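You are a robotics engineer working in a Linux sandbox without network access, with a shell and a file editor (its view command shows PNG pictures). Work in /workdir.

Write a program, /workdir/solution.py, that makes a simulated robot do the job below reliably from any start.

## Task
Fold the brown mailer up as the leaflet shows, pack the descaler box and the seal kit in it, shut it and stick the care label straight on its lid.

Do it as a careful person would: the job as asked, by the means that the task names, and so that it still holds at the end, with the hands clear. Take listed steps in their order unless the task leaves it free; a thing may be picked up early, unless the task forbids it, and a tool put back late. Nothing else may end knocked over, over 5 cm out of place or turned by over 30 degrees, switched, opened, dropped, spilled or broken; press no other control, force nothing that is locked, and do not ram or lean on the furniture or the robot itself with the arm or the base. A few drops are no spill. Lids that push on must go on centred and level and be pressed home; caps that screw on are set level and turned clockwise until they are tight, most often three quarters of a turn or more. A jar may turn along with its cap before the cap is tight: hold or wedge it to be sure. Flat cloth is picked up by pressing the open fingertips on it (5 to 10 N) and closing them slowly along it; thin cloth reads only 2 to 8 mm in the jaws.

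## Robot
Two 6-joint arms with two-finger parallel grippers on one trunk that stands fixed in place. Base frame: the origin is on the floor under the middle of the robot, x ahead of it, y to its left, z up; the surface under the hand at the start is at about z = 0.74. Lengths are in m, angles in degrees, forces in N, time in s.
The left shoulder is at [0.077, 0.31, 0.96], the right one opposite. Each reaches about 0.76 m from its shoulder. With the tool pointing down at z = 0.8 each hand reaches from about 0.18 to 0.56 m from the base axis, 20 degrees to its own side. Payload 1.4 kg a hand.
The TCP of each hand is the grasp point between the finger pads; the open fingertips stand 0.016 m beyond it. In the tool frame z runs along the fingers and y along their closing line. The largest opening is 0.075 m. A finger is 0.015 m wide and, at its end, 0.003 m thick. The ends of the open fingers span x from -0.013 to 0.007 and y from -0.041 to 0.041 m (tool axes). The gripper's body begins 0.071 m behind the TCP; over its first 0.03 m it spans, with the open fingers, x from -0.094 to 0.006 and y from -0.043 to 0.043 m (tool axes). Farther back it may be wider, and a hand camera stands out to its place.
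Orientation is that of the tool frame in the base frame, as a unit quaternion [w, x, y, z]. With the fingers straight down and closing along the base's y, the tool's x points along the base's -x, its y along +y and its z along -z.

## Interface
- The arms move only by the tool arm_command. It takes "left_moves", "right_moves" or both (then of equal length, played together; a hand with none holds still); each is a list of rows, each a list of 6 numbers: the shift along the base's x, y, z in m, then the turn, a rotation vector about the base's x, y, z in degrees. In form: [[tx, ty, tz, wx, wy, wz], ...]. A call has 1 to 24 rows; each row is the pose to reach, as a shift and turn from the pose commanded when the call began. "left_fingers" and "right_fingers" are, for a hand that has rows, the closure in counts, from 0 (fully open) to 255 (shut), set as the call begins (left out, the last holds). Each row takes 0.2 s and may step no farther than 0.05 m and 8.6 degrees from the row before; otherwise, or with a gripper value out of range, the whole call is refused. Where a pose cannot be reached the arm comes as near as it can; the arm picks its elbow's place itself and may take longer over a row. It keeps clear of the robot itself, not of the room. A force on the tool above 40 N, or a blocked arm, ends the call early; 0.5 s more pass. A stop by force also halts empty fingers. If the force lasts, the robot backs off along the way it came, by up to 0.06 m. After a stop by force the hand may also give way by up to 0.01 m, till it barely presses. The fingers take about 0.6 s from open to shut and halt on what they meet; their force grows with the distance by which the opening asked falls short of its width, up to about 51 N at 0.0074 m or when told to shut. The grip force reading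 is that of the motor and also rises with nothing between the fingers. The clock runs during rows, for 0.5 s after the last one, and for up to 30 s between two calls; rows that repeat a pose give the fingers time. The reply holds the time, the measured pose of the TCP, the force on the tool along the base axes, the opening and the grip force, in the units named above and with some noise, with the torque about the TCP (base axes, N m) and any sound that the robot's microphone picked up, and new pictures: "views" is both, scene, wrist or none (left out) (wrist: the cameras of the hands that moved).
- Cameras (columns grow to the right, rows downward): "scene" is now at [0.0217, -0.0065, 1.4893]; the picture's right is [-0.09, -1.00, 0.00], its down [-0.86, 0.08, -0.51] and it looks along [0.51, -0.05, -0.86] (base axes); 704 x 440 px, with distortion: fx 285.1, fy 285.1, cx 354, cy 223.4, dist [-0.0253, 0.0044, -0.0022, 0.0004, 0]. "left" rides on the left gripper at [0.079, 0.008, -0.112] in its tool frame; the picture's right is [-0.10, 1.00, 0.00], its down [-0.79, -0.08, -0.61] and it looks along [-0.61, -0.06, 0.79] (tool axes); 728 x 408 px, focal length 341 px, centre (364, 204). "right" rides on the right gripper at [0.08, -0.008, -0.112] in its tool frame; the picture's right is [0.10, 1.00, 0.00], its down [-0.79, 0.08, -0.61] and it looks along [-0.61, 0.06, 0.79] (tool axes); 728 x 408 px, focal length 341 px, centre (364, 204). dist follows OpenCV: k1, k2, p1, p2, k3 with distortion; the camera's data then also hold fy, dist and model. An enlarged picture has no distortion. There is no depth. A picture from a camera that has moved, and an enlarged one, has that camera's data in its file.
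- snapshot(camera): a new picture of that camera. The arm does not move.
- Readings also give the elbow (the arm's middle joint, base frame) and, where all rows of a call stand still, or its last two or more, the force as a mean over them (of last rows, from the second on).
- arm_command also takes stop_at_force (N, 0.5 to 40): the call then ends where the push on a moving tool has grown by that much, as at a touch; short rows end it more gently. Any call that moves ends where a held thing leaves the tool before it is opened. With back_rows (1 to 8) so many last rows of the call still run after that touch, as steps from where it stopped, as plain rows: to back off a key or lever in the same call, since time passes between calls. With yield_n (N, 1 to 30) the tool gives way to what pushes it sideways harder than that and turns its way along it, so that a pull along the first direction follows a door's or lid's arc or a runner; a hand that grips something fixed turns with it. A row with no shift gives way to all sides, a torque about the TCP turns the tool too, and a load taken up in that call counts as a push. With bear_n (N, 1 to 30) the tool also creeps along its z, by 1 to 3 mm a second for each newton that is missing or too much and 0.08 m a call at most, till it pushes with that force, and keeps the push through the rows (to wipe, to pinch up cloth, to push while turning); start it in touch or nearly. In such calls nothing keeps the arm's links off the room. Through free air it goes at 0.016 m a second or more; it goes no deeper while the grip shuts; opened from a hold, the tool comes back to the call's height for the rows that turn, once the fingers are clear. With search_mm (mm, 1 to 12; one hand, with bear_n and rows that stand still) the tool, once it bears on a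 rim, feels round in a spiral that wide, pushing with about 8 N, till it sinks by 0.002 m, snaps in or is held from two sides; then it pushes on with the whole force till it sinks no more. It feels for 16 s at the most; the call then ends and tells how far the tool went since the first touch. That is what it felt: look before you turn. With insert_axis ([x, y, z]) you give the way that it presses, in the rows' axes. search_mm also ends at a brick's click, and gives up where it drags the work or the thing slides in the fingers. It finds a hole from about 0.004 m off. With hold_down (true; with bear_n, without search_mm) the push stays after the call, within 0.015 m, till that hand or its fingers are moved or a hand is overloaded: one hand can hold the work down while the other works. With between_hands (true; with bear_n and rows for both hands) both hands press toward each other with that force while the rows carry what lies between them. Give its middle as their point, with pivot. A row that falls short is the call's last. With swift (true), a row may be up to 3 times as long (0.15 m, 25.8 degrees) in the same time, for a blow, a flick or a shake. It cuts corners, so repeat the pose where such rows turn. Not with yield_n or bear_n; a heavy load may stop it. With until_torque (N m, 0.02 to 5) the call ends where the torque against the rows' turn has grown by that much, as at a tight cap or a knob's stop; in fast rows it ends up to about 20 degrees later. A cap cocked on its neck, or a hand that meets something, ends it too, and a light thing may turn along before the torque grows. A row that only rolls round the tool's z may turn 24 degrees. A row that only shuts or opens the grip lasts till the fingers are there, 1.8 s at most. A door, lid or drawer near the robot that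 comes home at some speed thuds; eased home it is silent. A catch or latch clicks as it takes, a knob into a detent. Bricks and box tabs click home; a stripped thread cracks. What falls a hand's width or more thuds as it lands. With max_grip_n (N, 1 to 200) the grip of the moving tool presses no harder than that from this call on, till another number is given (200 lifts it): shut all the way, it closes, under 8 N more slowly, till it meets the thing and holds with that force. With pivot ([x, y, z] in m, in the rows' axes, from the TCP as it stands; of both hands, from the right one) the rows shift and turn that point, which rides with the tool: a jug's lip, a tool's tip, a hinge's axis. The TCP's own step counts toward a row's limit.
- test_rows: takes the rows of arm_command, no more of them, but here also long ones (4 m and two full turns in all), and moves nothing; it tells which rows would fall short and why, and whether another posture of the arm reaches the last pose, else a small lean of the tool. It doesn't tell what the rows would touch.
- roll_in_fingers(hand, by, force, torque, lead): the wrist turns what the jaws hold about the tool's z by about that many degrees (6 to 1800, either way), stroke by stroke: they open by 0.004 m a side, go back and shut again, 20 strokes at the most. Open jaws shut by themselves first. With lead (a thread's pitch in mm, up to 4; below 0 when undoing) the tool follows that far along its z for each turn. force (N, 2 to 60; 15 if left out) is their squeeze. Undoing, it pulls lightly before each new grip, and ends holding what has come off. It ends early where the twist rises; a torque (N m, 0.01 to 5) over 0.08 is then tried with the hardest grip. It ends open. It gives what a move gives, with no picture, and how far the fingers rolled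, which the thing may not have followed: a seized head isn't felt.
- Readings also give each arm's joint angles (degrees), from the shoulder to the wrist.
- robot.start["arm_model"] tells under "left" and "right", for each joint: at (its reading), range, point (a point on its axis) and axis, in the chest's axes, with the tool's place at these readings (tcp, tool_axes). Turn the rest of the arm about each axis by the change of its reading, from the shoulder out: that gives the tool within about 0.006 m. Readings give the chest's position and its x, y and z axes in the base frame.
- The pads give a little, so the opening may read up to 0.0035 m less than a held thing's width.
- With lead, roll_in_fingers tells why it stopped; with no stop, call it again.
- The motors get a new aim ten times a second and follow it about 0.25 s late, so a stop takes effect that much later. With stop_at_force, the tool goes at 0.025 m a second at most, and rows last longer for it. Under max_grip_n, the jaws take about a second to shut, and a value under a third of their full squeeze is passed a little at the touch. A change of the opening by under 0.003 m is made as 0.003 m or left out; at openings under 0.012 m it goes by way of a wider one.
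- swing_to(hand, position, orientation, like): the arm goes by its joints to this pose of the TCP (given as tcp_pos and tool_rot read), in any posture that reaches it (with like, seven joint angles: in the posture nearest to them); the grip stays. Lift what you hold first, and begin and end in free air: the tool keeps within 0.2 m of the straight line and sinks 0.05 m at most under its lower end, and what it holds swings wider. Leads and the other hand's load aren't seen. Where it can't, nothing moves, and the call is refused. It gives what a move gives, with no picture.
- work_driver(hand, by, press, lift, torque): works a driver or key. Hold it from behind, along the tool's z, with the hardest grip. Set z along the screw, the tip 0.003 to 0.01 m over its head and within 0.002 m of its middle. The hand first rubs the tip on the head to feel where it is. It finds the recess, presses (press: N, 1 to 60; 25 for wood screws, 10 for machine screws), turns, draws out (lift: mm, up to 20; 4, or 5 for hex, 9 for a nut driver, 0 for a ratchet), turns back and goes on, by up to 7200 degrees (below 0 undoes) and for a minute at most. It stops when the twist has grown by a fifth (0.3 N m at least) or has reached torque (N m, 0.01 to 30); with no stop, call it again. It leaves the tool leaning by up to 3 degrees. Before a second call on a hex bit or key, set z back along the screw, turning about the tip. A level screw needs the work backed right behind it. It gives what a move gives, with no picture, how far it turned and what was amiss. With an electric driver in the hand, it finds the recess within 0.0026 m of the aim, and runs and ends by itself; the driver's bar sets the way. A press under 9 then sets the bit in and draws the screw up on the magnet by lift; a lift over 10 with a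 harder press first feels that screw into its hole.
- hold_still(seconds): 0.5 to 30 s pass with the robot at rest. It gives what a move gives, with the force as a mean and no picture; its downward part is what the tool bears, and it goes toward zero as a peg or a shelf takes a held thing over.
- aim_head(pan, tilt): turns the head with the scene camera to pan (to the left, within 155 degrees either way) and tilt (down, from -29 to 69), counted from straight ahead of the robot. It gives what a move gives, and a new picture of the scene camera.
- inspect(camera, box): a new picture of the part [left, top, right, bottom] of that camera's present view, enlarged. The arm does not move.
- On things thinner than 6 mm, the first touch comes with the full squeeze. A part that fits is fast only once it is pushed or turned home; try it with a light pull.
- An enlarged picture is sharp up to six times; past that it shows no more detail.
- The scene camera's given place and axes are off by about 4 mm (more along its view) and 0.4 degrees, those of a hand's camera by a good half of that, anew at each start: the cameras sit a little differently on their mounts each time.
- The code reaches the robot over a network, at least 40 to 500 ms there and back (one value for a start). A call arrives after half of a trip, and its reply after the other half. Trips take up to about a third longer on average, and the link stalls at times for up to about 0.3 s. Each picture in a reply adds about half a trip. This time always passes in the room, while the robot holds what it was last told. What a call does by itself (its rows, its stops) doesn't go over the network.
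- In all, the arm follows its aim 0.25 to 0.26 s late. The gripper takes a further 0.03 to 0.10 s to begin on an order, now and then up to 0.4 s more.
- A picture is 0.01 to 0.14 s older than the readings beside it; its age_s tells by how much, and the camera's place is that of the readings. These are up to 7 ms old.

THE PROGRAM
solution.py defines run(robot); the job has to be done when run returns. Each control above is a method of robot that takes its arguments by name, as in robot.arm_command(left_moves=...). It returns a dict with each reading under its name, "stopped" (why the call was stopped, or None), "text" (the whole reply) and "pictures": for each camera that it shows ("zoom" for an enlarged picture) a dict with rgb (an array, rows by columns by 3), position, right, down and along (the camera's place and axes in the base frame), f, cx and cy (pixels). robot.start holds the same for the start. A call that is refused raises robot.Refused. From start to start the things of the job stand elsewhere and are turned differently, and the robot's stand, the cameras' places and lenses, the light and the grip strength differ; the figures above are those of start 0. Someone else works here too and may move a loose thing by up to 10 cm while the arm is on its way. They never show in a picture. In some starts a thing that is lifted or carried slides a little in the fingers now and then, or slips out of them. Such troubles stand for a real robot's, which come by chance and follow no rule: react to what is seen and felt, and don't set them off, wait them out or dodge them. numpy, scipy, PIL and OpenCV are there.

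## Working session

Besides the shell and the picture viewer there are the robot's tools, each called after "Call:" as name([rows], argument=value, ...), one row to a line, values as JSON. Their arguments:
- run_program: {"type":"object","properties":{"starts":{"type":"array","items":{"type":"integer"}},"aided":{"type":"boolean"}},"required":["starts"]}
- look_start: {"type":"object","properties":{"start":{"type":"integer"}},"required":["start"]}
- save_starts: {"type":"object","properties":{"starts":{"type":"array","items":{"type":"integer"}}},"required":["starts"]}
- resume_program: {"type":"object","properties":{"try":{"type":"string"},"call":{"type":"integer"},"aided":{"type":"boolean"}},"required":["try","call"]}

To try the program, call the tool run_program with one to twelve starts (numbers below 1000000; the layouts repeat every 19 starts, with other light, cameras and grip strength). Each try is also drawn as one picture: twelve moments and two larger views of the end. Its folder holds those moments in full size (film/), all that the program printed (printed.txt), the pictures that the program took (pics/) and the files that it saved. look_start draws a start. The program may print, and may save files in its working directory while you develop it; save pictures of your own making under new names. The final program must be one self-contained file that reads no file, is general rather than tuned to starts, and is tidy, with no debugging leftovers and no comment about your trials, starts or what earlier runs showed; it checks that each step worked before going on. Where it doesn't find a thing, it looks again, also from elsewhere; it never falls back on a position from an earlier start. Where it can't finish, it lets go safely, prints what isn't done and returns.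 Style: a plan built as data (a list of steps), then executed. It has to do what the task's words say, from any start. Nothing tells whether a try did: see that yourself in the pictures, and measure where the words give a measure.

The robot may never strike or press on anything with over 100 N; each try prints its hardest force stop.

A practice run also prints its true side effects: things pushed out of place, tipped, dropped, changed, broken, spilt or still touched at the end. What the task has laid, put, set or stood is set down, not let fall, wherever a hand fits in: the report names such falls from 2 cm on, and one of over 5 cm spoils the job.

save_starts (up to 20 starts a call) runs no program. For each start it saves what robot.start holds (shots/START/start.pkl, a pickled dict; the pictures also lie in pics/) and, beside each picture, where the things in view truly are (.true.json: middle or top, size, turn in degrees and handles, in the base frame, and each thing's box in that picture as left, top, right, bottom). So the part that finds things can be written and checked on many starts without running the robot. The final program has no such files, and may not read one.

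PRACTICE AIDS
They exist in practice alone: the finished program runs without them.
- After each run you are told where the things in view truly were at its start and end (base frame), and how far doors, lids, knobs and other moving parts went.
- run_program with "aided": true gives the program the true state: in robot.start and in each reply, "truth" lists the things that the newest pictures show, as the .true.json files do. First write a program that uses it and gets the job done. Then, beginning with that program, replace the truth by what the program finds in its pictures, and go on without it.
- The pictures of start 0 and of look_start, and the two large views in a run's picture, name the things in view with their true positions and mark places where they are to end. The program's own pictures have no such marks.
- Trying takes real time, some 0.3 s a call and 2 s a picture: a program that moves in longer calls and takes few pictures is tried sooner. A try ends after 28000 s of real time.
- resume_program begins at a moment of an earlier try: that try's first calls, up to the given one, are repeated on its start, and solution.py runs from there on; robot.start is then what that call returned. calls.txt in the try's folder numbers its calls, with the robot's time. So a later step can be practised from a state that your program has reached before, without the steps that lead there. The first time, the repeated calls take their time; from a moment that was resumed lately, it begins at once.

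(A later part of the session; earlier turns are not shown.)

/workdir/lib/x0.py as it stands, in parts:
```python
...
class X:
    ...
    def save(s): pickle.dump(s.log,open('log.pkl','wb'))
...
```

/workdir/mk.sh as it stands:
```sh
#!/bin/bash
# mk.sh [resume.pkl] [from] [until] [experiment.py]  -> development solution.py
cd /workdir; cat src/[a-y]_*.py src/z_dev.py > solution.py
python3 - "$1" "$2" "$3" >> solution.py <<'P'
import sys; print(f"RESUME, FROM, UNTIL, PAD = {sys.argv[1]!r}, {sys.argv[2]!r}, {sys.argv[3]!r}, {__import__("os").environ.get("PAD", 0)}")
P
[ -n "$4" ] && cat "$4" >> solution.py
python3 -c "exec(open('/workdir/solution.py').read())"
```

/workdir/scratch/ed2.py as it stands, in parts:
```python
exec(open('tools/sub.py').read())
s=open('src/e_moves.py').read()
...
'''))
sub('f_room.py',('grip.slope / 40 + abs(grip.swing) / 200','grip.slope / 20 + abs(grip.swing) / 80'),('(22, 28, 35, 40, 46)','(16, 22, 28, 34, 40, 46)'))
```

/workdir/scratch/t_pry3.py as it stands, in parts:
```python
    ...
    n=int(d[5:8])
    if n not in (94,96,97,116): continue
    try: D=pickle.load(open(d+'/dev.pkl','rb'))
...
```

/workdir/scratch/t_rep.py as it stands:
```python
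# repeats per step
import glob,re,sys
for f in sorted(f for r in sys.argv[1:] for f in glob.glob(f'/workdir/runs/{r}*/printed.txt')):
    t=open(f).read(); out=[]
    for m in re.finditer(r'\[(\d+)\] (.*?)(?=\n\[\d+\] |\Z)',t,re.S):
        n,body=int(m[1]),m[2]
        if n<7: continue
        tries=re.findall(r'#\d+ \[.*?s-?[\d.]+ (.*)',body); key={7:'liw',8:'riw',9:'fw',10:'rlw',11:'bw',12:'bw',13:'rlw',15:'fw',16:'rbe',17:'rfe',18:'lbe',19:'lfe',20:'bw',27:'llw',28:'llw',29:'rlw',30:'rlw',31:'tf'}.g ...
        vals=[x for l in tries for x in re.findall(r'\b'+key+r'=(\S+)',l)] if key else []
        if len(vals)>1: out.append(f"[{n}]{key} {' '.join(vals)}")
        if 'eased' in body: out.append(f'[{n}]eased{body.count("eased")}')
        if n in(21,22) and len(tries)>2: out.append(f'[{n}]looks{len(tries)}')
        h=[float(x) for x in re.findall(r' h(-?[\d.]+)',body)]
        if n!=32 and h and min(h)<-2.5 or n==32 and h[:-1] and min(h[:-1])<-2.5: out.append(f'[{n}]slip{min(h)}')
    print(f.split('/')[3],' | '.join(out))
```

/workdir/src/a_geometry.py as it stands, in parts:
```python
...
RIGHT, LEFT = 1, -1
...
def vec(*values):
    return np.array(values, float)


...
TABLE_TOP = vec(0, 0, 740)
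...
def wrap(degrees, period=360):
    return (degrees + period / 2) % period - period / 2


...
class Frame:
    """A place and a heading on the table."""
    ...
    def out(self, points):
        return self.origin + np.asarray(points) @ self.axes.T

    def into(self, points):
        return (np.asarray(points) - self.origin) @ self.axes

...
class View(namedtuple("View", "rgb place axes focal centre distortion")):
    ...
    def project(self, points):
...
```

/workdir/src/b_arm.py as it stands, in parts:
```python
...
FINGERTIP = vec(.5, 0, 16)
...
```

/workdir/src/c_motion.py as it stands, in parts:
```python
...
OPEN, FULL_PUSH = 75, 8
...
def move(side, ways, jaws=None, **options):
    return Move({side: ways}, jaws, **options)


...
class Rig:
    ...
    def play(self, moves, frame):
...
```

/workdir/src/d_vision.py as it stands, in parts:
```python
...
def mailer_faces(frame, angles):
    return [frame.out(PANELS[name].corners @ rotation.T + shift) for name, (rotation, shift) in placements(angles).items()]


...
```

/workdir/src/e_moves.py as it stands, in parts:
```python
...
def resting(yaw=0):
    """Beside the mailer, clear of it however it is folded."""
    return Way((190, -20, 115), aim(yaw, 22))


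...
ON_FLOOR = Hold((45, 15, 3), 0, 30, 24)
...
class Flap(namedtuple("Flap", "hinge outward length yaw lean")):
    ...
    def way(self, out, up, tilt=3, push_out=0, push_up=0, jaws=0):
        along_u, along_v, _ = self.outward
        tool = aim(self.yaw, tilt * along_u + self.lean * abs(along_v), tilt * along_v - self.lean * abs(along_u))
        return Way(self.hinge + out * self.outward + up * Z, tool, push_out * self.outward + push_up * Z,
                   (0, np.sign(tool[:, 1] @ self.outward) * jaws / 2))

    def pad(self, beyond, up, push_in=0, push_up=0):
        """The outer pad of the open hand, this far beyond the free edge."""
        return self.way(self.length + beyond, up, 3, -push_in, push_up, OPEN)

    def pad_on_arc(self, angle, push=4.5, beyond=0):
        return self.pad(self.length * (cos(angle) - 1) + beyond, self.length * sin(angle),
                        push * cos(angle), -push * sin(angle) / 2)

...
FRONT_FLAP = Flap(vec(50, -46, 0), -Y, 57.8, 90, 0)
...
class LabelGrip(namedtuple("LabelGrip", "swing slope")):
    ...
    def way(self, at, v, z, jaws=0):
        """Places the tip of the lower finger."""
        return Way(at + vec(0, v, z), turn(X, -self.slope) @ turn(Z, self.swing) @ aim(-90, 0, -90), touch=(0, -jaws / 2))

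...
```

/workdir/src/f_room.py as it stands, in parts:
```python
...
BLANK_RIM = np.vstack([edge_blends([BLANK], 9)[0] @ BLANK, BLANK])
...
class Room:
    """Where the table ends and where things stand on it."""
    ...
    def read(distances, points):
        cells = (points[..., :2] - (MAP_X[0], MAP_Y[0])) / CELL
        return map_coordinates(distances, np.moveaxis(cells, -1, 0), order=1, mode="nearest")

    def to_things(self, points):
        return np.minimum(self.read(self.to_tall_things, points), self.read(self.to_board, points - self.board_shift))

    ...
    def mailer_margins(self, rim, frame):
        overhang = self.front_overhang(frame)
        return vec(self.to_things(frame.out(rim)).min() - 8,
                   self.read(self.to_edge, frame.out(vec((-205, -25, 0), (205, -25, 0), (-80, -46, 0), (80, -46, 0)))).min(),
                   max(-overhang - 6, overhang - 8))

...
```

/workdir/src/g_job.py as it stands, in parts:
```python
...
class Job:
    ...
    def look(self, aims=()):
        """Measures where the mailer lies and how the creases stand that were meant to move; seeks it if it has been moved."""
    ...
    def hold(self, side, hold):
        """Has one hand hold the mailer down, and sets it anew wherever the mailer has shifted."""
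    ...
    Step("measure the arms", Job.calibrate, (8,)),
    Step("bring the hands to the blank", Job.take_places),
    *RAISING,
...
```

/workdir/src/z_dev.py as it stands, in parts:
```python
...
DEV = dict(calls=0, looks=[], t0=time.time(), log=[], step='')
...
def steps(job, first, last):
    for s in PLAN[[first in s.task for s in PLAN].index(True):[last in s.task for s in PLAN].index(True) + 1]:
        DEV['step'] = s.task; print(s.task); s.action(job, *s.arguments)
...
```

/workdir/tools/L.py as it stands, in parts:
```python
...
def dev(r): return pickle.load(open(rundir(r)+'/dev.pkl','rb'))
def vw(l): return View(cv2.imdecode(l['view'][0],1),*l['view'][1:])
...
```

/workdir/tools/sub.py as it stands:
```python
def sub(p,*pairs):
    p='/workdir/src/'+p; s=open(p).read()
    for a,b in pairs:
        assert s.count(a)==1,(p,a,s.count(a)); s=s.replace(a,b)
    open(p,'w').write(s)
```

```bash
cd /workdir && sed -n '/^def refind_label/,/^def find_label/p' src/d_vision.py; cat > scratch/t_l3.py <<'E'
exec(open('/workdir/tools/L.py').read())
for rid in sys.argv[1:]:
  D=dev(rid); F0=None; on=0; print(rid)
  for n,step,name,k,r,meas,goal in D['log']:
    t={x['name']:x for x in r.get('truth') or []}; L=t.get('care label'); Fd=t.get('label feeder')
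    if 'stick' in step and name=='snapshot': on+=1
    if 'stick' in step and L and on==1:
        c=np.array(L['centre'])*1000-TABLE_TOP
        if F0 is None: F0=Frame(*c[:2],L['yaw'])
        if name!='arm_command': print(n,name,c); continue
        jaw=r['right_grip_width']*1000; p,g=(F0.into(m[1][0]+m[1][1]@(FINGERTIP+(0,-jaw/2,0))) for m in (meas,goal)); l=F0.into(c)
        print(n,f"w{jaw:.1f} tip{p-(0,0,75)} miss{p-g} L{l-(0,0,75)} y{wrap(L['yaw']-F0.yaw):.0f} t{L['tilt']}",r['right_wrist_force'])
E
python3 scratch/t_l3.py 118.401 118.404 118.405; ls runs/118_start401/pics | grep right | tail -3
```

```text
def refind_label(view, frame, height, height_doubt):
    """The label, lying level near where it is expected."""
    white = whiteness(view)
    evidence = ramp(white, .84, .07)
    pose, _ = climb(lambda pose: overlap(view, evidence, block_faces(Frame(*pose), LABEL, height)), frame.pose, (1, 1, 1))
    return fit_block(view, white, .1, pose, LABEL, height, height_doubt)


def find_label(view, table):
118.401
437 snapshot [ 321. -427.   75.]
438 w25.9 tip[ -2.1 -43.6  -4.2] miss[-1.6 -1.  -0.2] L[0. 0. 0.] y0 t0 [-1.0, 1.0, 2.1]
439 w25.9 tip[  0.5 -18.    0.7] miss[1.  0.6 1.5] L[-0.2  1.   3. ] y0 t0 [-0.8, 0.1, -1.8]
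440 w17.0 tip[  0.6 -14.7   4.3] miss[1.2 1.  1.7] L[-0.3  2.   5. ] y0 t0 [-0.3, -1.4, -1.0]
441 w17.0 tip[ -1.6 -18.1  -0.5] miss[-1.   0.4  0.2] L[0. 0. 2.] y0 t0 [0.7, -0.8, 2.2]
442 w8.1 tip[ -1.9 -17.    1.2] miss[-1.3 -1.4 -1.6] L[0.8 1.1 3. ] y0 t8 [0.6, -0.7, -1.0]
443 w8.1 tip[ -1.2 -18.8  -0.7] miss[-0.6 -0.4 -0. ] L[1.  0.2 2. ] y0 t5 [0.3, -0.7, 0.6]
444 w0.0 tip[ -0.  -19.9  69.6] miss[0.5 0.9 1.6] L[  8.5  -2.7 -55. ] y0 t58 [1.4, 0.3, -3.0]
118.404
432 snapshot [ 474. -271.   75.]
433 w26.0 tip[  2.4 -36.6  -0.6] miss[-0.7 -0.5 -1.2] L[0. 0. 0.] y0 t0 [-0.8, 0.1, 3.0]
434 w26.0 tip[  3.1 -12.3  -0.9] miss[ 0.  -0.2  0.1] L[0. 0. 0.] y0 t0 [-0.2, 0.9, 0.2]
435 w16.9 tip[  2.9 -10.8   3.3] miss[-0.1 -0.4  0. ] L[0. 0. 3.] y0 t0 [0.5, 0.1, -1.7]
436 w16.9 tip[  3.1 -12.1  -1.6] miss[ 0.  -0.  -0.8] L[0. 0. 0.] y0 t0 [0.3, 0.6, 2.3]
437 w8.1 tip[  2.7 -12.    1.6] miss[-0.3 -1.7 -1.8] L[0. 0. 2.] y0 t0 [0.1, -0.2, 0.6]
438 w8.1 tip[  3.  -13.6  -2.6] miss[-0.  -1.6 -1.9] L[0. 0. 0.] y0 t0 [0.4, -0.9, 1.6]
439 w0.0 tip[  2.8 -14.9  69.5] miss[-0.3  0.5  0.9] L[-0.1 -4.5 61. ] y0 t25 [2.7, -0.5, -3.8]
118.405
456 snapshot [ 523. -354.   75.]
457 w26.0 tip[ -5.3 -36.8  -0.9] miss[-0.6  1.4 -1. ] L[0. 0. 0.] y0 t0 [-0.3, 0.1, 2.6]
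458 w26.0 tip[ -4.4 -13.4  -1.4] miss[0.9 0.9 0. ] L[0. 0. 1.] y0 t0 [0.5, 0.6, -0.8]
459 w17.0 tip[ -4.9 -11.9   3.7] miss[0.4 0.6 0.9] L[0. 0. 3.] y0 t0 [0.7, -0.5, -1.0]
460 w17.0 tip[ -5.1 -15.6  -2.3] miss[ 0.2 -1.4 -1. ] L[0. 0. 0.] y0 t0 [0.2, -0.6, 1.8]
461 w8.1 tip[ -5.3 -14.4   1.3] miss[ 0.1 -1.9 -1.6] L[0. 0. 2.] y0 t0 [-1.1, 0.1, 0.6]
462 w8.1 tip[ -5.2 -15.3  -3.1] miss[ 0.1 -1.2 -2. ] L[0. 0. 0.] y0 t0 [-0.4, 0.5, 2.1]
463 w0.0 tip[ -5.6 -18.9  67.6] miss[-0.4 -1.4 -0.5] L[-0.2 -6.3 60. ] y0 t25 [0.6, -0.7, -2.3]
493_right.png
501_right.json
501_right.png
```

```bash
cd /workdir && grep -h "peel_label" runs/11[678]_start*/printed.txt | cut -c1-100 | sort | uniq | head -40; python3 - <<'E'
exec(open('/workdir/tools/L.py').read())
D=dev('118.401')
for n,step,name,k,r,meas,goal in D['log']:
    if n in (444,): print(r['text'][:900])
E
ls runs/118_start401/pics | grep right | tail -6; cat exp/lab1.py
```

```text
  peel_label (True, (-15, 16), array([ 489.5, -387.6, -126.5]))
  peel_label (True, (0, 16), array([ 379.2, -357. ,  -61.9]))
  peel_label (True, (0, 16), array([ 463.9, -463.1,  -83.3]))
  peel_label (True, (0, 16), array([ 466. , -413.1,  -83.1]))
  peel_label (True, (0, 16), array([ 537.3, -335.4,  -82.7]))
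  peel_label (True, (0, 22), array([ 470.8, -268.5, -114.7]))
  peel_label (True, (0, 22), array([ 473.6, -274.2, -115.5]))
  peel_label (True, (0, 22), array([ 492.9, -383.6, -126.2]))
  peel_label (True, (0, 22), array([ 523.9, -348.4, -107.2]))
  peel_label (True, (0, 22), array([ 539.9, -342.7,  -82.5]))
  peel_label (True, (0, 28), array([ 391.8, -511.8,  -54.9]))
  peel_label (True, (0, 40), array([ 317.9, -423.8,  -99.3]))
  peel_label (True, (0, 46), array([ 321.9, -428.9,  -99. ]))
  peel_label (True, (15, 16), array([ 417.9, -358.6,  -78.9]))
  peel_label (True, (15, 46), array([ 311.6, -318.9,  -70.9]))
  peel_label (True, (28, 16), array([ 520.8, -319.9,  -98.3]))
  peel_label (True, (28, 22), array([ 430.3, -334.5,  -98.6]))
  peel_label (True, (28, 22), array([ 435. , -329.4,  -98.2]))
  peel_label (True, (28, 40), array([ 292.6, -397.6,  -91.3]))
  peel_label (np.True_, (15, 22), array([ 516. , -322.3,  -98.1]))
  peel_label (np.True_, (15, 35), array([ 313.1, -460. ,  -55.2]))
t: 1200.1
left_tcp_pos: [0.2716, 0.4583, 0.9454]
left_tool_rot: [-0.033, 0.024, 0.999, -0.022]
left_wrist_force: [0.5, 0.1, 0.0]
left_torque: [-0.02, -0.03, 0.05]
left_grip_width: 0.0
left_grasp_force: 41.3
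left_joint angles: [-31.5, 10.6, 0.0, 101.6, 72.2, 89.9, -34.2]
left_elbow: [0.119, 0.336, 1.2191]
right_tcp_pos: [0.2975, -0.4257, 0.8955]
right_tool_rot: [0.305, 0.7, 0.577, 0.291]
right_wrist_force: [1.4, 0.3, -3.0]
right_torque: [-0.09, -0.05, -0.08]
right_grip_width: 0.0
right_grasp_force: 41.5
right_joint angles: [-56.0, -17.7, 0.0, 158.8, 1.1, 54.6, 57.4]
right_elbow: [0.026, -0.2502, 1.212]
right joints allow a turn about the tool's z of: [60.0, -190.0]
chest position: [-0.0001, 0.0001, 0.9603]
chest axes: [[1.0, 0.0, 0.0], [0.0, 1.0, 0.0], [0.0, 0.0, 1.0]]
head pan, tilt: [0.0, 60.0]
100_right.json
100_right.png
493_right.json
493_right.png
501_right.json
501_right.png
def experiment(job):
    import random
    out=[]
    try:
        steps(job,'find the blank','measure the arms roughly')
        job.park()
        label = job.seek("care label", lambda view: find_label(view, job.table), .65)
        grip, place = job.room.label_grip_and_place(job.rig.arms, label, Frame(380,-20,-88))
        rnd=random.Random(int(abs(label.origin[0])*1e4)); dv,dz=rnd.choice([(2,2),(2,-2),(-2,2),(-2,-2),(2,2)])
        rig=job.rig
        rig.go_and_play(grip.approach(FEEDER.height * Z), label)
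        found = refind_label(job.hand_view(RIGHT), label, FEEDER.height, 5)
        L0=T(rig)['care label']; F0=Frame(*np.array(L0['centre'][:2])*1000,L0['yaw'])
        out.append(f'{tuple(grip)} err {dv},{dz}')
        for m in grip.peel(vec(0,dv,found.bottom+dz)):
            try: rig.play([m],found.frame)
            except Trouble as e: out.append(str(e)[:60])
            t=T(rig); L=t.get('care label'); Fd=t.get('label feeder')
            if L: l=F0.into(np.array(L['centre'])*1000-(0,0,815)); out.append(f"w{rig.opening(1):.0f} L{l[1]:.0f},{l[2]:.0f} y{wrap(L['yaw']-F0.yaw):.0f} t{L['tilt']}"+(' FD' if Fd and (Fd['tilt'] or abs(F0.into(np.array(Fd['centre'])*1000)[1]-60)>3) else ''))
    except Exception: out.append(traceback.format_exc()[-400:])
    DEV['say']=' | '.join(out)
```

```bash
cd /workdir && python3 - <<'E'
from PIL import Image
a=[Image.open(f'runs/118_start401/pics/{n}_right.png') for n in (493,501)]
import glob
b=[Image.open(f) for f in sorted(glob.glob('runs/118_start404/pics/*_right.png'))[-2:]]
m=Image.new('RGB',(1456,816))
for i,x in enumerate(a+b): m.paste(x,(728*(i%2),408*(i//2)))
m.save('scratch/m.png')
E
for s in runs/117_start*; do echo $s $(tail -1 $s/printed.txt | sed 's/.*retries \[\]//' | cut -c1-330); done
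```

```text
runs/117_start323 (28, 40) err 2,2 | w26 L0,0 y0 t0 | w26 L0,4 y0 t0 | w17 L1,6 y0 t8 | w17 L-2,3 y0 t6 | w8 L1,6 y0 t6 | w8 L-2,3 y0 t7 | w0 L-7,65 y-1 t39
runs/117_start324 (28, 22) err 2,2 | w26 L0,0 y0 t0 | w26 L0,2 y0 t0 | w17 L0,4 y0 t2 | w17 L-1,0 y0 t15 | w8 L1,4 y-1 t3 | w8 L-0,0 y-1 t10 | w0 L-5,65 y-1 t23
runs/117_start325 (28, 28) err 2,-2 | w26 L0,0 y0 t0 | w26 L0,1 y0 t0 | w17 L1,3 y0 t0 | w17 L0,1 y0 t0 | w8 L1,3 y0 t0 | w8 L0,1 y0 t0 | w0 L-7,62 y0 t28
runs/117_start334 (28, 34) err 2,-2 | w26 L0,0 y0 t0 | w26 L0,2 y0 t0 | w17 L0,4 y0 t0 | w17 L0,2 y0 t0 | w8 L0,4 y0 t0 | w8 L0,3 y0 t0 | w0 L-8,60 y-1 t34
runs/117_start340 (28, 16) err 2,2 | w26 L0,0 y0 t0 | w26 L0,2 y0 t0 | w17 L0,3 y0 t5 | w17 L-0,0 y0 t10 | w8 L-0,4 y0 t7 | w8 L-1,0 y0 t7 | w0 L-4,69 y0 t3
runs/117_start341 (0, 34) err -2,2 | w26 L0,0 y0 t0 | w26 L0,2 y0 t0 | w17 L1,5 y0 t0 | w17 L1,3 y0 t0 | w8 L1,6 y0 t0 | w8 L1,3 y0 t0 | w0 L-8,62 y0 t29
runs/117_start342 (0, 40) err 2,-2 | w26 L0,0 y0 t0 | w26 L0,3 y0 t0 | w17 L2,5 y0 t12 | w17 L-0,3 y0 t5 | w8 L2,4 y0 t8 | w8 L-0,3 y-1 t5 | w0 L-9,61 y0 t38
runs/117_start344 (28, 28) err 2,-2 | w26 L0,0 y0 t0 | w26 L0,2 y0 t0 | w17 L1,4 y0 t0 | w17 L0,1 y0 t0 | w8 L1,3 y0 t0 | w8 L0,2 y0 t0 | w0 L-6,63 y0 t28
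```

View /workdir/scratch/m.png

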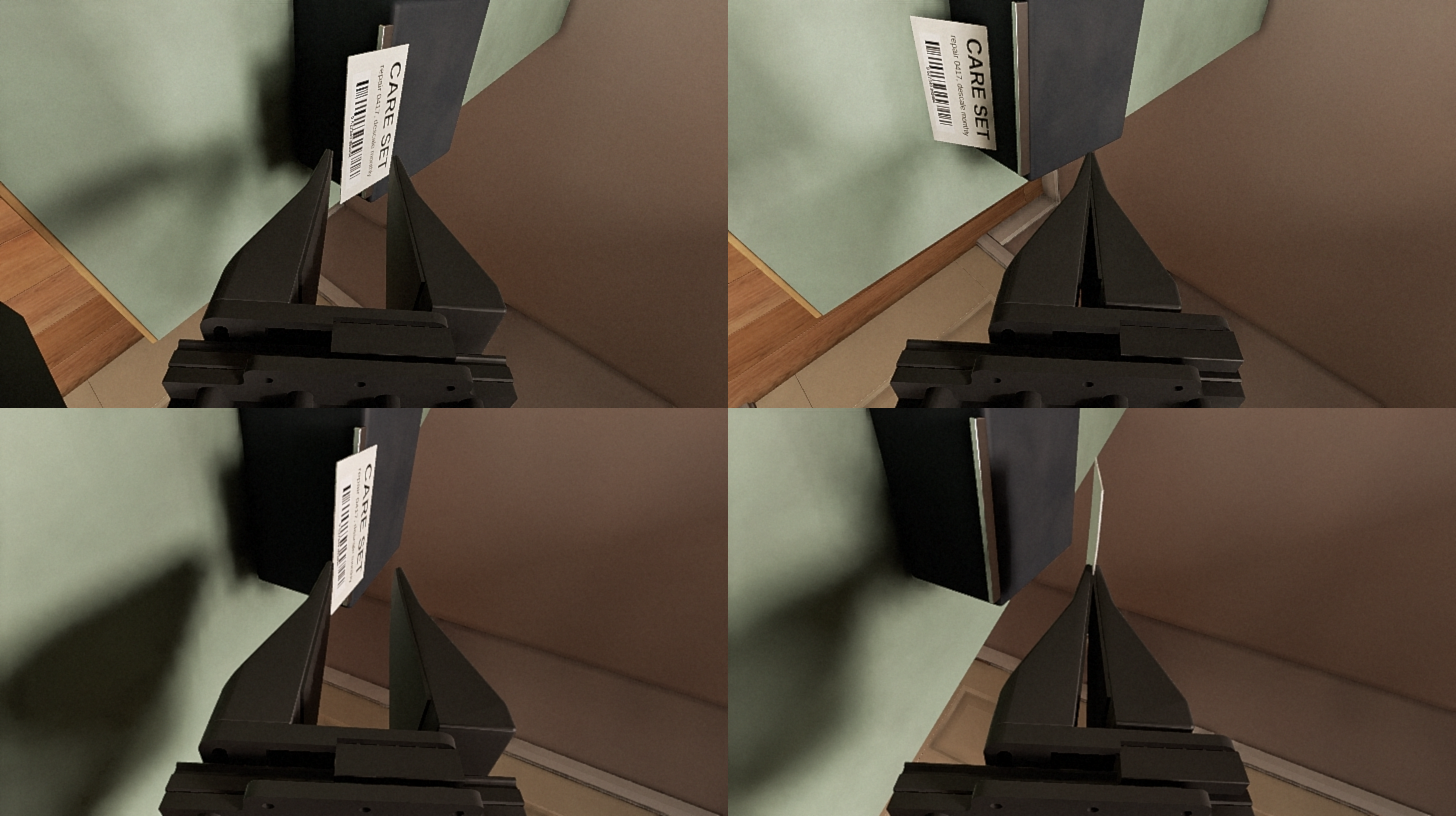

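```bash
cd /workdir && python3 tools/lg.py 118.410 190 202; python3 tools/lg.py 118.410 236 243; for s in 400 403 409; do a=$(grep -A3 "^\[11\]" runs/118_start$s/printed.txt | grep -o "#[0-9]*" | tr -d '#' | tr '\n' ' '); echo $s $a; set -- $a; b=$(sed -n '/^\[11\]/,/^\[12\]/p' runs/118_start$s/printed.txt | grep "bw=" | head -1 | grep -o "#[0-9]*" | tr -d '#'); python3 tools/lg.py 118.$s $((b-8)) $b; done
```

```text
#191 l[-34 -10 4]e[1 2 1]w0 @[345. 36. 0.] -102.0 t0
#192 l[-34 -15 0]e[ 1 -3 -2]w0 
#194 r[132 160 82]e[-1 2 3]w0 
#195 r[133 157 12]e[ 0 -1 1]w0 
#196 r[118 156 4]e[-3 -2 0]w0 
#197 r[112 156 18]e[-1 -2 -1]w0 rlw=33
#198 r[ 77 155 4]e[ 0 -1 0]w0 rlw=51
#199 r[ 67 129 69]e[-4 -3 3]w0 rlw=44
#200 r[58 59 89]e[ 0 -1 -1]w0 
#201 r[ 63 147 23]e[ 1 -1 -1]w0 @[345. 35. 0.] -102.0 t0
#236 r[132 160 11]e[-1 2 -1]w0 @[346. 35. 0.] -102.0 t0
#237 r[119 157 4]e[-2 -1 0]w0 
#238 r[109 157 22]e[-4 -1 3]w0 rlw=39
#239 r[ 76 154 3]e[-1 -2 0]w0 rlw=51
#240 r[ 66 130 69]e[-4 -2 4]w0 rlw=49
#241 r[59 57 89]e[ 1 -3 0]w0 
#242 r[ 63 147 22]e[ 1 -2 -2]w0 rlw=46
400 158 162 171
#163 r[133 157 80]e[ 0 -1 0]w0 @[365. 4. 0.] -98.0 t0
#164 r[132 158 12]e[-1 0 1]w0 
#165 r[119 158 4]e[-2 0 0]w0 
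#166 r[112 158 19]e[-1 0 0]w0 rlw=32
#167 r[ 76 155 4]e[-1 -1 0]w0 rlw=51
#168 r[ 76 132 59]e[ 5 0 -6]w0 bw=31 lid=6 rlw=54
#169 r[71 78 92]e[13 18 2]w0 bw=72 rlw=29 @[365. 4. 0.] -97.0 t0
#170 r[ 61 156 31]e[-1 7 7]w0 bw=35 rlw=35
403 176 180 189
#181 r[131 157 79]e[-1 -1 0]w0 @[363. -60. 0.] -95.0 t0
#182 r[133 157 10]e[ 1 -1 -2]w0 
#183 r[119 157 4]e[-1 -1 0]w0 
#184 r[111 156 18]e[-2 -2 -1]w0 rlw=33
#185 r[ 76 154 4]e[-1 -2 0]w0 rlw=51
#186 r[ 74 133 60]e[ 4 0 -5]w0 bw=33 lid=5 rlw=54
#187 r[71 75 91]e[13 14 1]w0 bw=74 rlw=29 @[363. -60. 0.] -94.0 t0
#188 r[ 61 156 32]e[-1 7 8]w0 bw=36 rlw=36
409 217 224 233 242
#225 r[133 158 81]e[0 0 1]w0 @[366. -49. 0.] -89.0 t0
#226 r[134 157 12]e[ 2 -1 0]w0 
#227 r[119 157 5]e[-1 -1 1]w0 
#228 r[110 156 19]e[-3 -2 0]w0 rlw=34
#229 r[ 76 156 4]e[-1 0 0]w0 rlw=50 @[367. -49. 0.] -89.0 t0
#230 r[ 75 134 59]e[ 4 2 -6]w0 bw=28 lid=6 rlw=54 @[368. -48. 0.] -87.0 t0
#231 r[59 60 85]e[ 1 0 -5]w0 bw=16 rlw=44
#232 r[ 64 150 23]e[ 2 1 -1]w0 bw=11 lid=-1 rlw=24 @[368. -49. 0.] -87.0 t0
```

View /workdir/runs/118_start410/film.png

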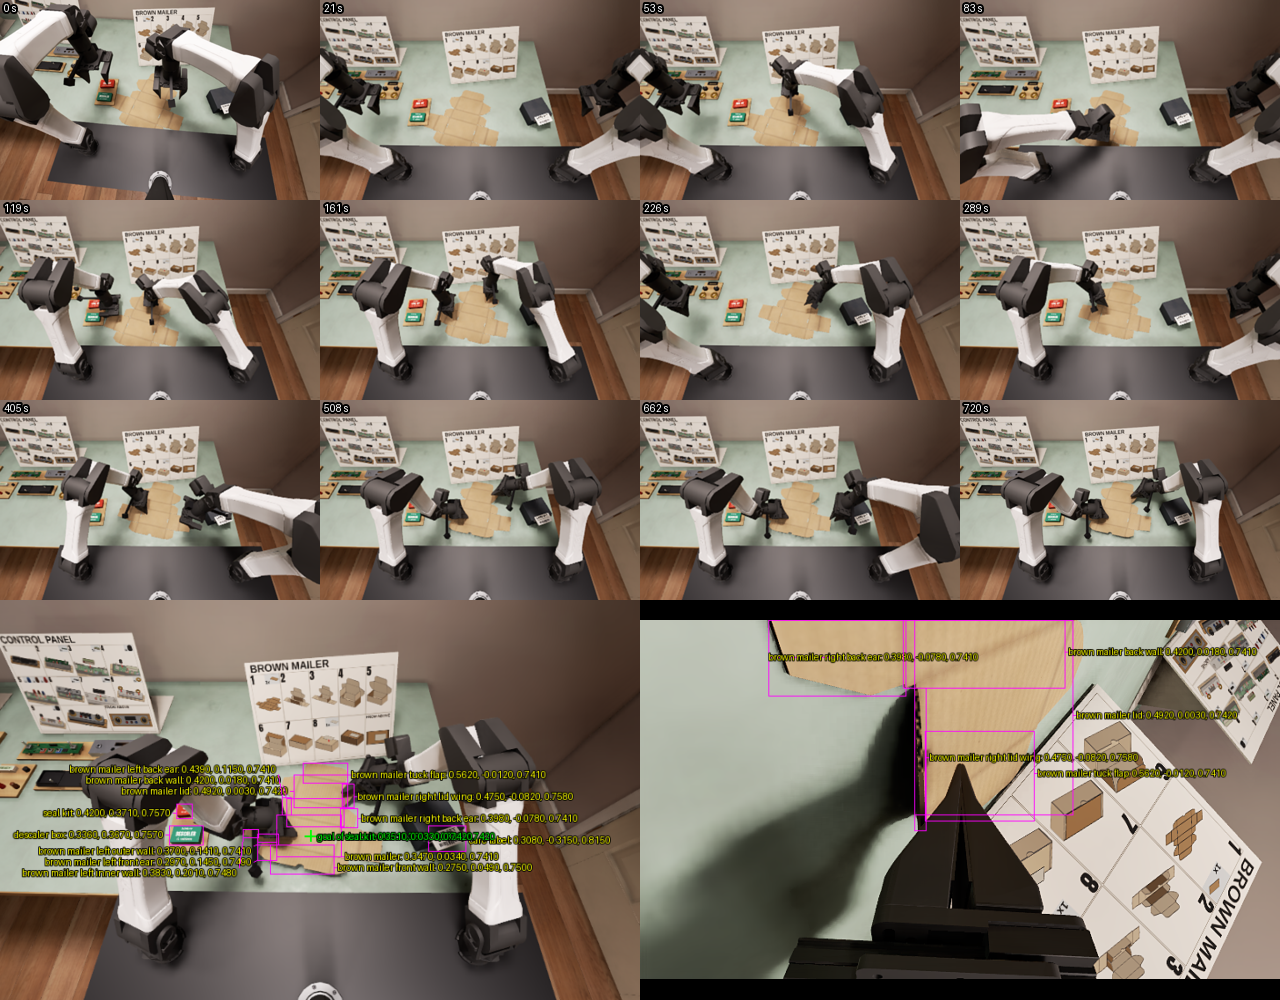

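```bash
cd /workdir && python3 - <<'E'
exec(open('/workdir/tools/L.py').read())
ims=[]
for r,c in (('118.410',132),('118.410',202),('116.315',134)):
    D=dev(r); l=[l for l in D['looks'] if l['call']==c][0]; v=vw(l); ims.append(cv2.resize(v.rgb[...,::-1],(620,int(620*v.rgb.shape[0]/v.rgb.shape[1]))))
h=max(i.shape[0] for i in ims); cv2.imwrite('scratch/m.png',np.hstack([np.pad(i,((0,h-i.shape[0]),(0,0),(0,0))) for i in ims]))
E
```

```text
(no output)
```

View /workdir/scratch/m.png

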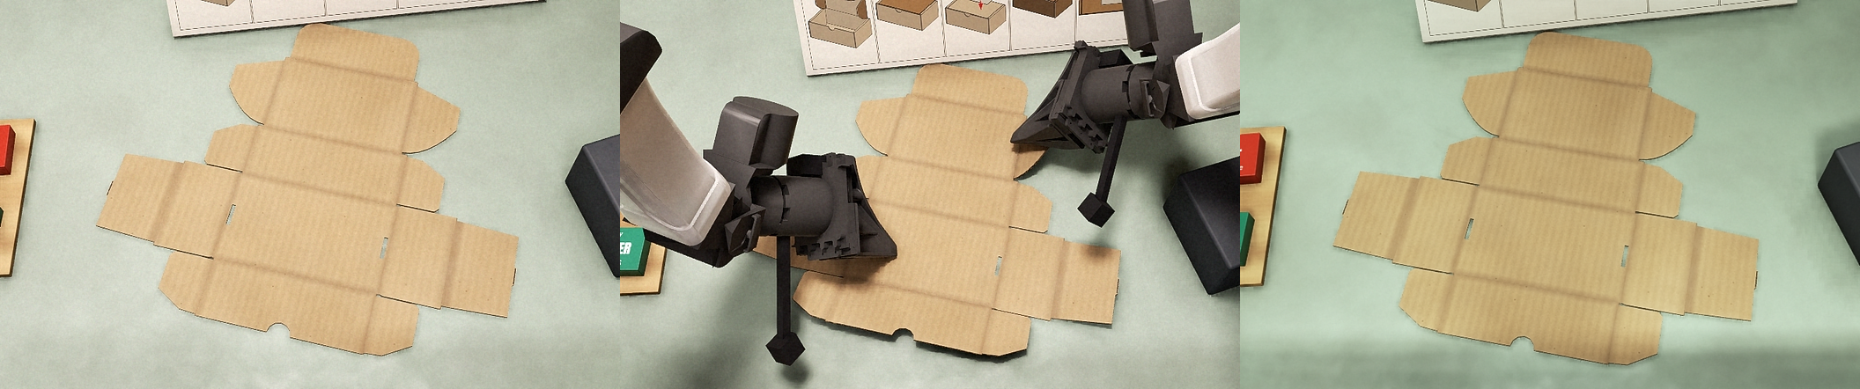

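```bash
cd /workdir && python3 - <<'E'
exec(open('/workdir/tools/L.py').read())
ims=[]
for r,c in (('118.410',132),('118.410',202),('116.315',134)):
    D=dev(r); l=[l for l in D['looks'] if l['call']==c][0]; v=vw(l); F=Frame(*l['out'][0])
    p=v.project(F.out(vec(-60,232,0))).astype(int); im=v.rgb[max(p[1]-40,0):p[1]+40,p[0]-60:p[0]+60,::-1]; ims.append(cv2.resize(im,None,fx=5,fy=5,interpolation=cv2.INTER_CUBIC))
    for R in D['rooms']:
        room=Room(vw(R),R['table'],mailer_faces(Frame(*R['frame']),{}),[Frame(*g) for g in R['goods']],R['label'] is not None and Frame(*R['label']))
        d=room.to_things(F.out(BLANK_RIM)); print(r,c,R['frame'],d.min().round(1),BLANK_RIM[d.argmin()])
h=max(i.shape[0] for i in ims); cv2.imwrite('scratch/m.png',np.hstack([np.pad(i,((0,h-i.shape[0]),(0,0),(0,0))) for i in ims]))
print([t for t in D['rooms'][0]['truth']])
E
grep -n "leaflet" -r shots/11/*.json shots/11/pics/*.json 2>/dev/null | head -3 | cut -c1-300; grep -n "^BLANK\b" -A6 src/a_geometry.py
```

```text
118.410 132 [ 284.   108.3 -106.1] 14.2 [-55.  245.3   0.8]
118.410 132 [ 281.6  103.1 -106.1] 5.8 [-62.3 240.6   0.8]
118.410 132 [ 281.8  103.3 -106. ] 9.1 [-42.  247.    0.8]
118.410 132 [ 346.    31.8 -103.1] 6.2 [-55.  245.3   0.8]
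118.410 202 [ 284.   108.3 -106.1] 12.9 [-55.  245.3   0.8]
118.410 202 [ 281.6  103.1 -106.1] 4.0 [-62.3 240.6   0.8]
118.410 202 [ 281.8  103.3 -106. ] 7.6 [-62.3 240.6   0.8]
118.410 202 [ 346.    31.8 -103.1] 4.9 [-55.  245.3   0.8]
116.315 134 [ 275.8  105.8 -105.8] -8.2 [-55.  245.3   0.8]
116.315 134 [ 282.1  101.1 -105.7] 6.7 [-62.3 240.6   0.8]
116.315 134 [ 282.   101.  -105.7] 7.0 [-46.7 247.    0.8]
116.315 134 [ 341.3   42.  -100.6] 6.7 [-62.3 240.6   0.8]
['brown mailer', 'descaler box', 'brown mailer inside', 'seal kit', 'care label', 'care set board', 'label feeder', 'trim ring', 'brown mailer left inner wall', 'brown mailer left wall top', 'panel dial', 'brown mailer left front ear', 'brown mailer left outer wall', 'panel dial rack']
205:BLANK = HALF_CARD * Z + symmetric(
206-    NOTCH + [(u, -v) for u, v in EAR[:0:-1]]
207-    + [(115.5, -46.8), (138.7, -46.8), (138.7, -43.7), (199.6, -41), (199.6, 41), (138.7, 43.7), (138.7, 46.8),
208-       (115.5, 46.8)] + EAR[1:] + WING[1:] + [(72.8, 194)] + TUCK)
209-BLANK_MIDDLE = vec(0, 45, 0)
210-
211-
```

View /workdir/scratch/m.png

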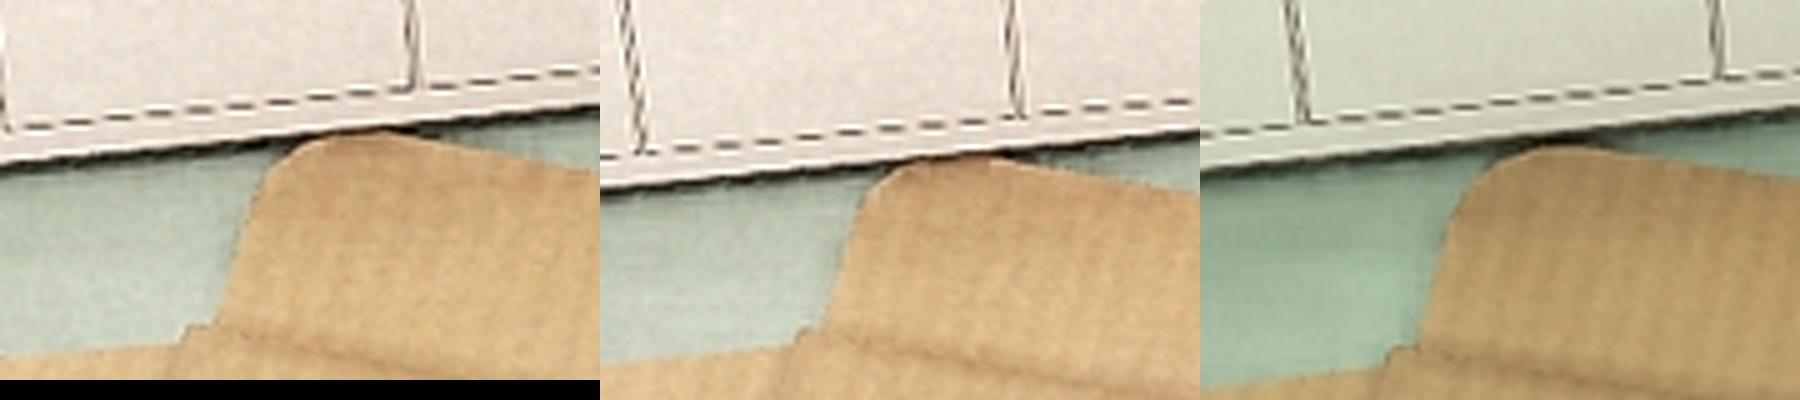

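```bash
cd /workdir && python3 - <<'E'
exec(open('tools/sub.py').read())
sub('f_room.py',
("""        return vec(self.to_things(frame.out(rim)).min() - 8,
""","""        # The card may get wedged under a leaning thing, whose foot lies nearer than it looks.
        return vec(min(self.to_things(frame.out(rim)).min() - 8, self.read(self.to_tall_things, frame.out(rim)).min() - 18),
"""))
E
sed -i 's/if n not in (94,96,97,116)/if n not in map(int,sys.argv[1:])/' scratch/t_pry3.py; python3 scratch/t_pry3.py 118 | grep " fw "; sed -n '/^\[9\]/,/^\[10\]/p' runs/118_start408/printed.txt | cut -c1-150; python3 scratch/t_rep.py 118 2>&1 | cut -c1-250
```

```text
118 401  fw  |   1.2 -0.1 |   0.4 -0.2 | -19.8  2.8 a  0 |   0.9 -0.2 | -16.5  1.3 a  0 -> 0.4
118 401  fw  |   1.5 -0.3 |   0.4 -0.3 | -11.9  3.2 a  3 |  -0.3 -0.1 |  -4.2 -0.9 a 46 -> 19.9
118 404  fw  |   0.9  0.4 |   0.7  0.1 |  -2.6 -3.4 a 22 |  -0.3  0.1 |  -4.3 -1.4 a 46 -> 20.0
118 407  fw  |   1.1 -0.8 |   0.5 -0.5 |  -2.5 -0.5 a 25 |  -0.2 -0.7 |  -3.0 -1.9 a 45 -> 19.3
118 408  fw  |   1.0  0.5 |  -0.6  0.5 | -17.1  2.0 a  0 |  -1.0  0.6 | -16.0  1.7 a  0 -> 0.4
118 408  fw  |   1.7  1.0 |  -0.3  0.7 | -16.0  3.2 a  0 |  -0.7  0.6 | -16.8  1.7 a  0 -> 0.4
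118 408  fw  |   0.6  0.7 |  -0.7  0.6 | -16.5  3.8 a  0 |   0.1  0.6 | -16.7  1.1 a  0 -> 0.4
118 408  fw  |   0.5  0.6 |   2.3  1.4 |   1.9  1.0 a  0 |   2.1  0.9 |   1.7 26.6 a  0 -> None
118 408  fw  |   1.8  0.2 |  -1.2  0.7 | -16.3  4.7 a  0 |  -0.6  0.5 | -14.8  0.1 a  2 -> 1.8
118 408  fw  |   1.8  0.4 |  -2.0  0.8 |  -2.4 -1.7 a 23 |  -1.0  0.7 |  -5.5 -1.2 a 14 -> 14.0
118 409  fw  |   0.6 -0.5 |   1.6 -0.1 | -18.3  3.4 a  0 |  -0.9 -0.2 | -16.2 -0.7 a  1 -> 0.7
118 409  fw  |   1.7 -0.4 |  -0.5 -0.1 |  -2.9  0.2 a 27 |  -1.0 -0.2 |  -5.8 -1.8 a 49 -> 22.8
118 410  fw  |   0.4  0.6 |   0.3  0.5 |  -2.9 -3.4 a 22 |   0.2  0.3 |  -2.6 -4.1 a 42 -> 18.3
[9] pry up the front wall  #240 [399.2 -20.  -88.4] e[ 0.2  2.  -0.4] s0.95 fw=1/0
  #251 [400.4 -20.3 -87.6] e[0.4 1.7 0.4] s0.96 fw=1/0
  #254 [400.6 -20.2 -87.7] e[0.6 1.8 0.3] s0.97 
  #258 [400.4 -20.3 -87.6] e[0.4 1.7 0.4] s0.97 
  #269 [401.6 -20.6 -86.9] e[0.6 1.4 0.1] s0.95 fw=1/0
Trying again to pry up the front wall, as the front wall does not stay where it was folded.
  #276 [401.9 -20.6 -87. ] e[0.9 1.4 0. ] s0.95 
  goal [403. -18. -86.] [23. 72. 17.] [ 15. 101.  42.  21.] [ 99.  39.  21. 168.] 0.87 now 0.93
  #282 [401.8 -20.8 -86.9] e[0.8 1.2 0.1] s0.97 
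  #293 [402.8 -20.9 -86.2] e[ 0.8  2.1 -0.2] s0.97 fw=2/2
  #304 [404.7 -21.1 -85.1] e[ 0.7  1.9 -0.1] s0.98 fw=13/14

[10] pry up the right lid wing  #314 [404.8 -21.1 -84.9] e[0.8 1.9 0.1] s0.98 rlw=21/20
118_start400 [21]looks3 | [22]looks3
118_start401 [9]fw 3/0 19/20 | [21]looks3 | [22]looks3
118_start402 [21]looks3 | [22]looks3 | [29]rlw -9/-8 -8/-8 57/54
118_start403 [21]looks3 | [22]eased2 | [22]looks3
118_start404 [21]looks3 | [22]looks3
118_start405 [21]looks3 | [22]looks3
118_start406 [8]riw 0/-0 17/10 | [21]looks3 | [22]looks3 | [30]slip-2.8
118_start407 [21]looks3 | [22]looks3
118_start408 [9]fw 1/0 1/0 1/0 2/2 13/14 | [21]looks3 | [22]looks3
118_start409 [9]fw 2/1 21/23 | [11]bw 9/11 31/31 | [11]eased3 | [21]looks3 | [22]looks3
118_start410 [11]bw 0/1 0/1 0/1 0/0 0/1 0/1 0/1 0/1 0/1
118_start411 [21]looks3 | [22]looks5
```

```bash
cd /workdir && cat > exp/pry1.py <<'E'
def experiment(job):
    import random
    out={}
    try:
        steps(job,'find the blank','bring the hands')
        rig=job.rig
        V={'base':(3,0,4.5,3),'t8':(8,0,4.5,3),'t-2':(-2,0,4.5,3),'l15':(3,15,4.5,3),'p7':(3,0,7,3),'d6':(3,0,4.5,6),'t14':(14,0,4.5,3),'p3':(3,0,3,3)}
        rnd=random.Random(int(job.frame.origin[0]*1e3))
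        for rep in range(3):
            names=list(V); rnd.shuffle(names)
            for name in names:
                tilt,lean,push,down=V[name]
                job.hold(LEFT,ON_FLOOR)
                if rep==0 and name==names[0]: rig.play([move(RIGHT,[resting(90)])],job.frame)
                class Fl(Flap):
                    def pad(self,beyond,up,push_in=0,push_up=0): return self.way(self.length+beyond,up,tilt,-push_in,push_up,OPEN)
                f=Fl(*FRONT_FLAP._replace(lean=lean)); pad=f.pad
                try:
                    rig.play([move(RIGHT,[pad(-8,25),pad(-8,5),pad(-8,1.5,0,-3),pad(-8,1.5),pad(-8,12),pad(8,12),pad(7,2.5),pad(7,0,0,-down)],OPEN)],job.frame)
                    a0=DEV['angles'].get('front wall')
                    rig.play([move(RIGHT,[pad(0,0,push,-down),pad(0,0,push+1.5,-down),pad(0,0,push)]+[f.pad_on_arc(a,push) for a in (2,4,6,8,10)],step=8)],job.frame)
                    out.setdefault(name,[]).append(f"{DEV['angles'].get('front wall'):.0f}"+("" if abs(a0)<.6 else f'({a0})'))
                    rig.play([move(RIGHT,[f.pad_on_arc(8,1),f.pad_on_arc(6,0,5),pad(8,25)],step=8)],job.frame)
                except Trouble as e: out.setdefault(name,[]).append('X')
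                if names.index(name)%2: job.look()
    except Exception: out['err']=[traceback.format_exc()[-400:]]
    DEV['say']=' | '.join(k+' '+','.join(v) for k,v in sorted(out.items()))
E
PAD=1900 ./mk.sh "" "" "" exp/pry1.py
```

```text
(no output)
```

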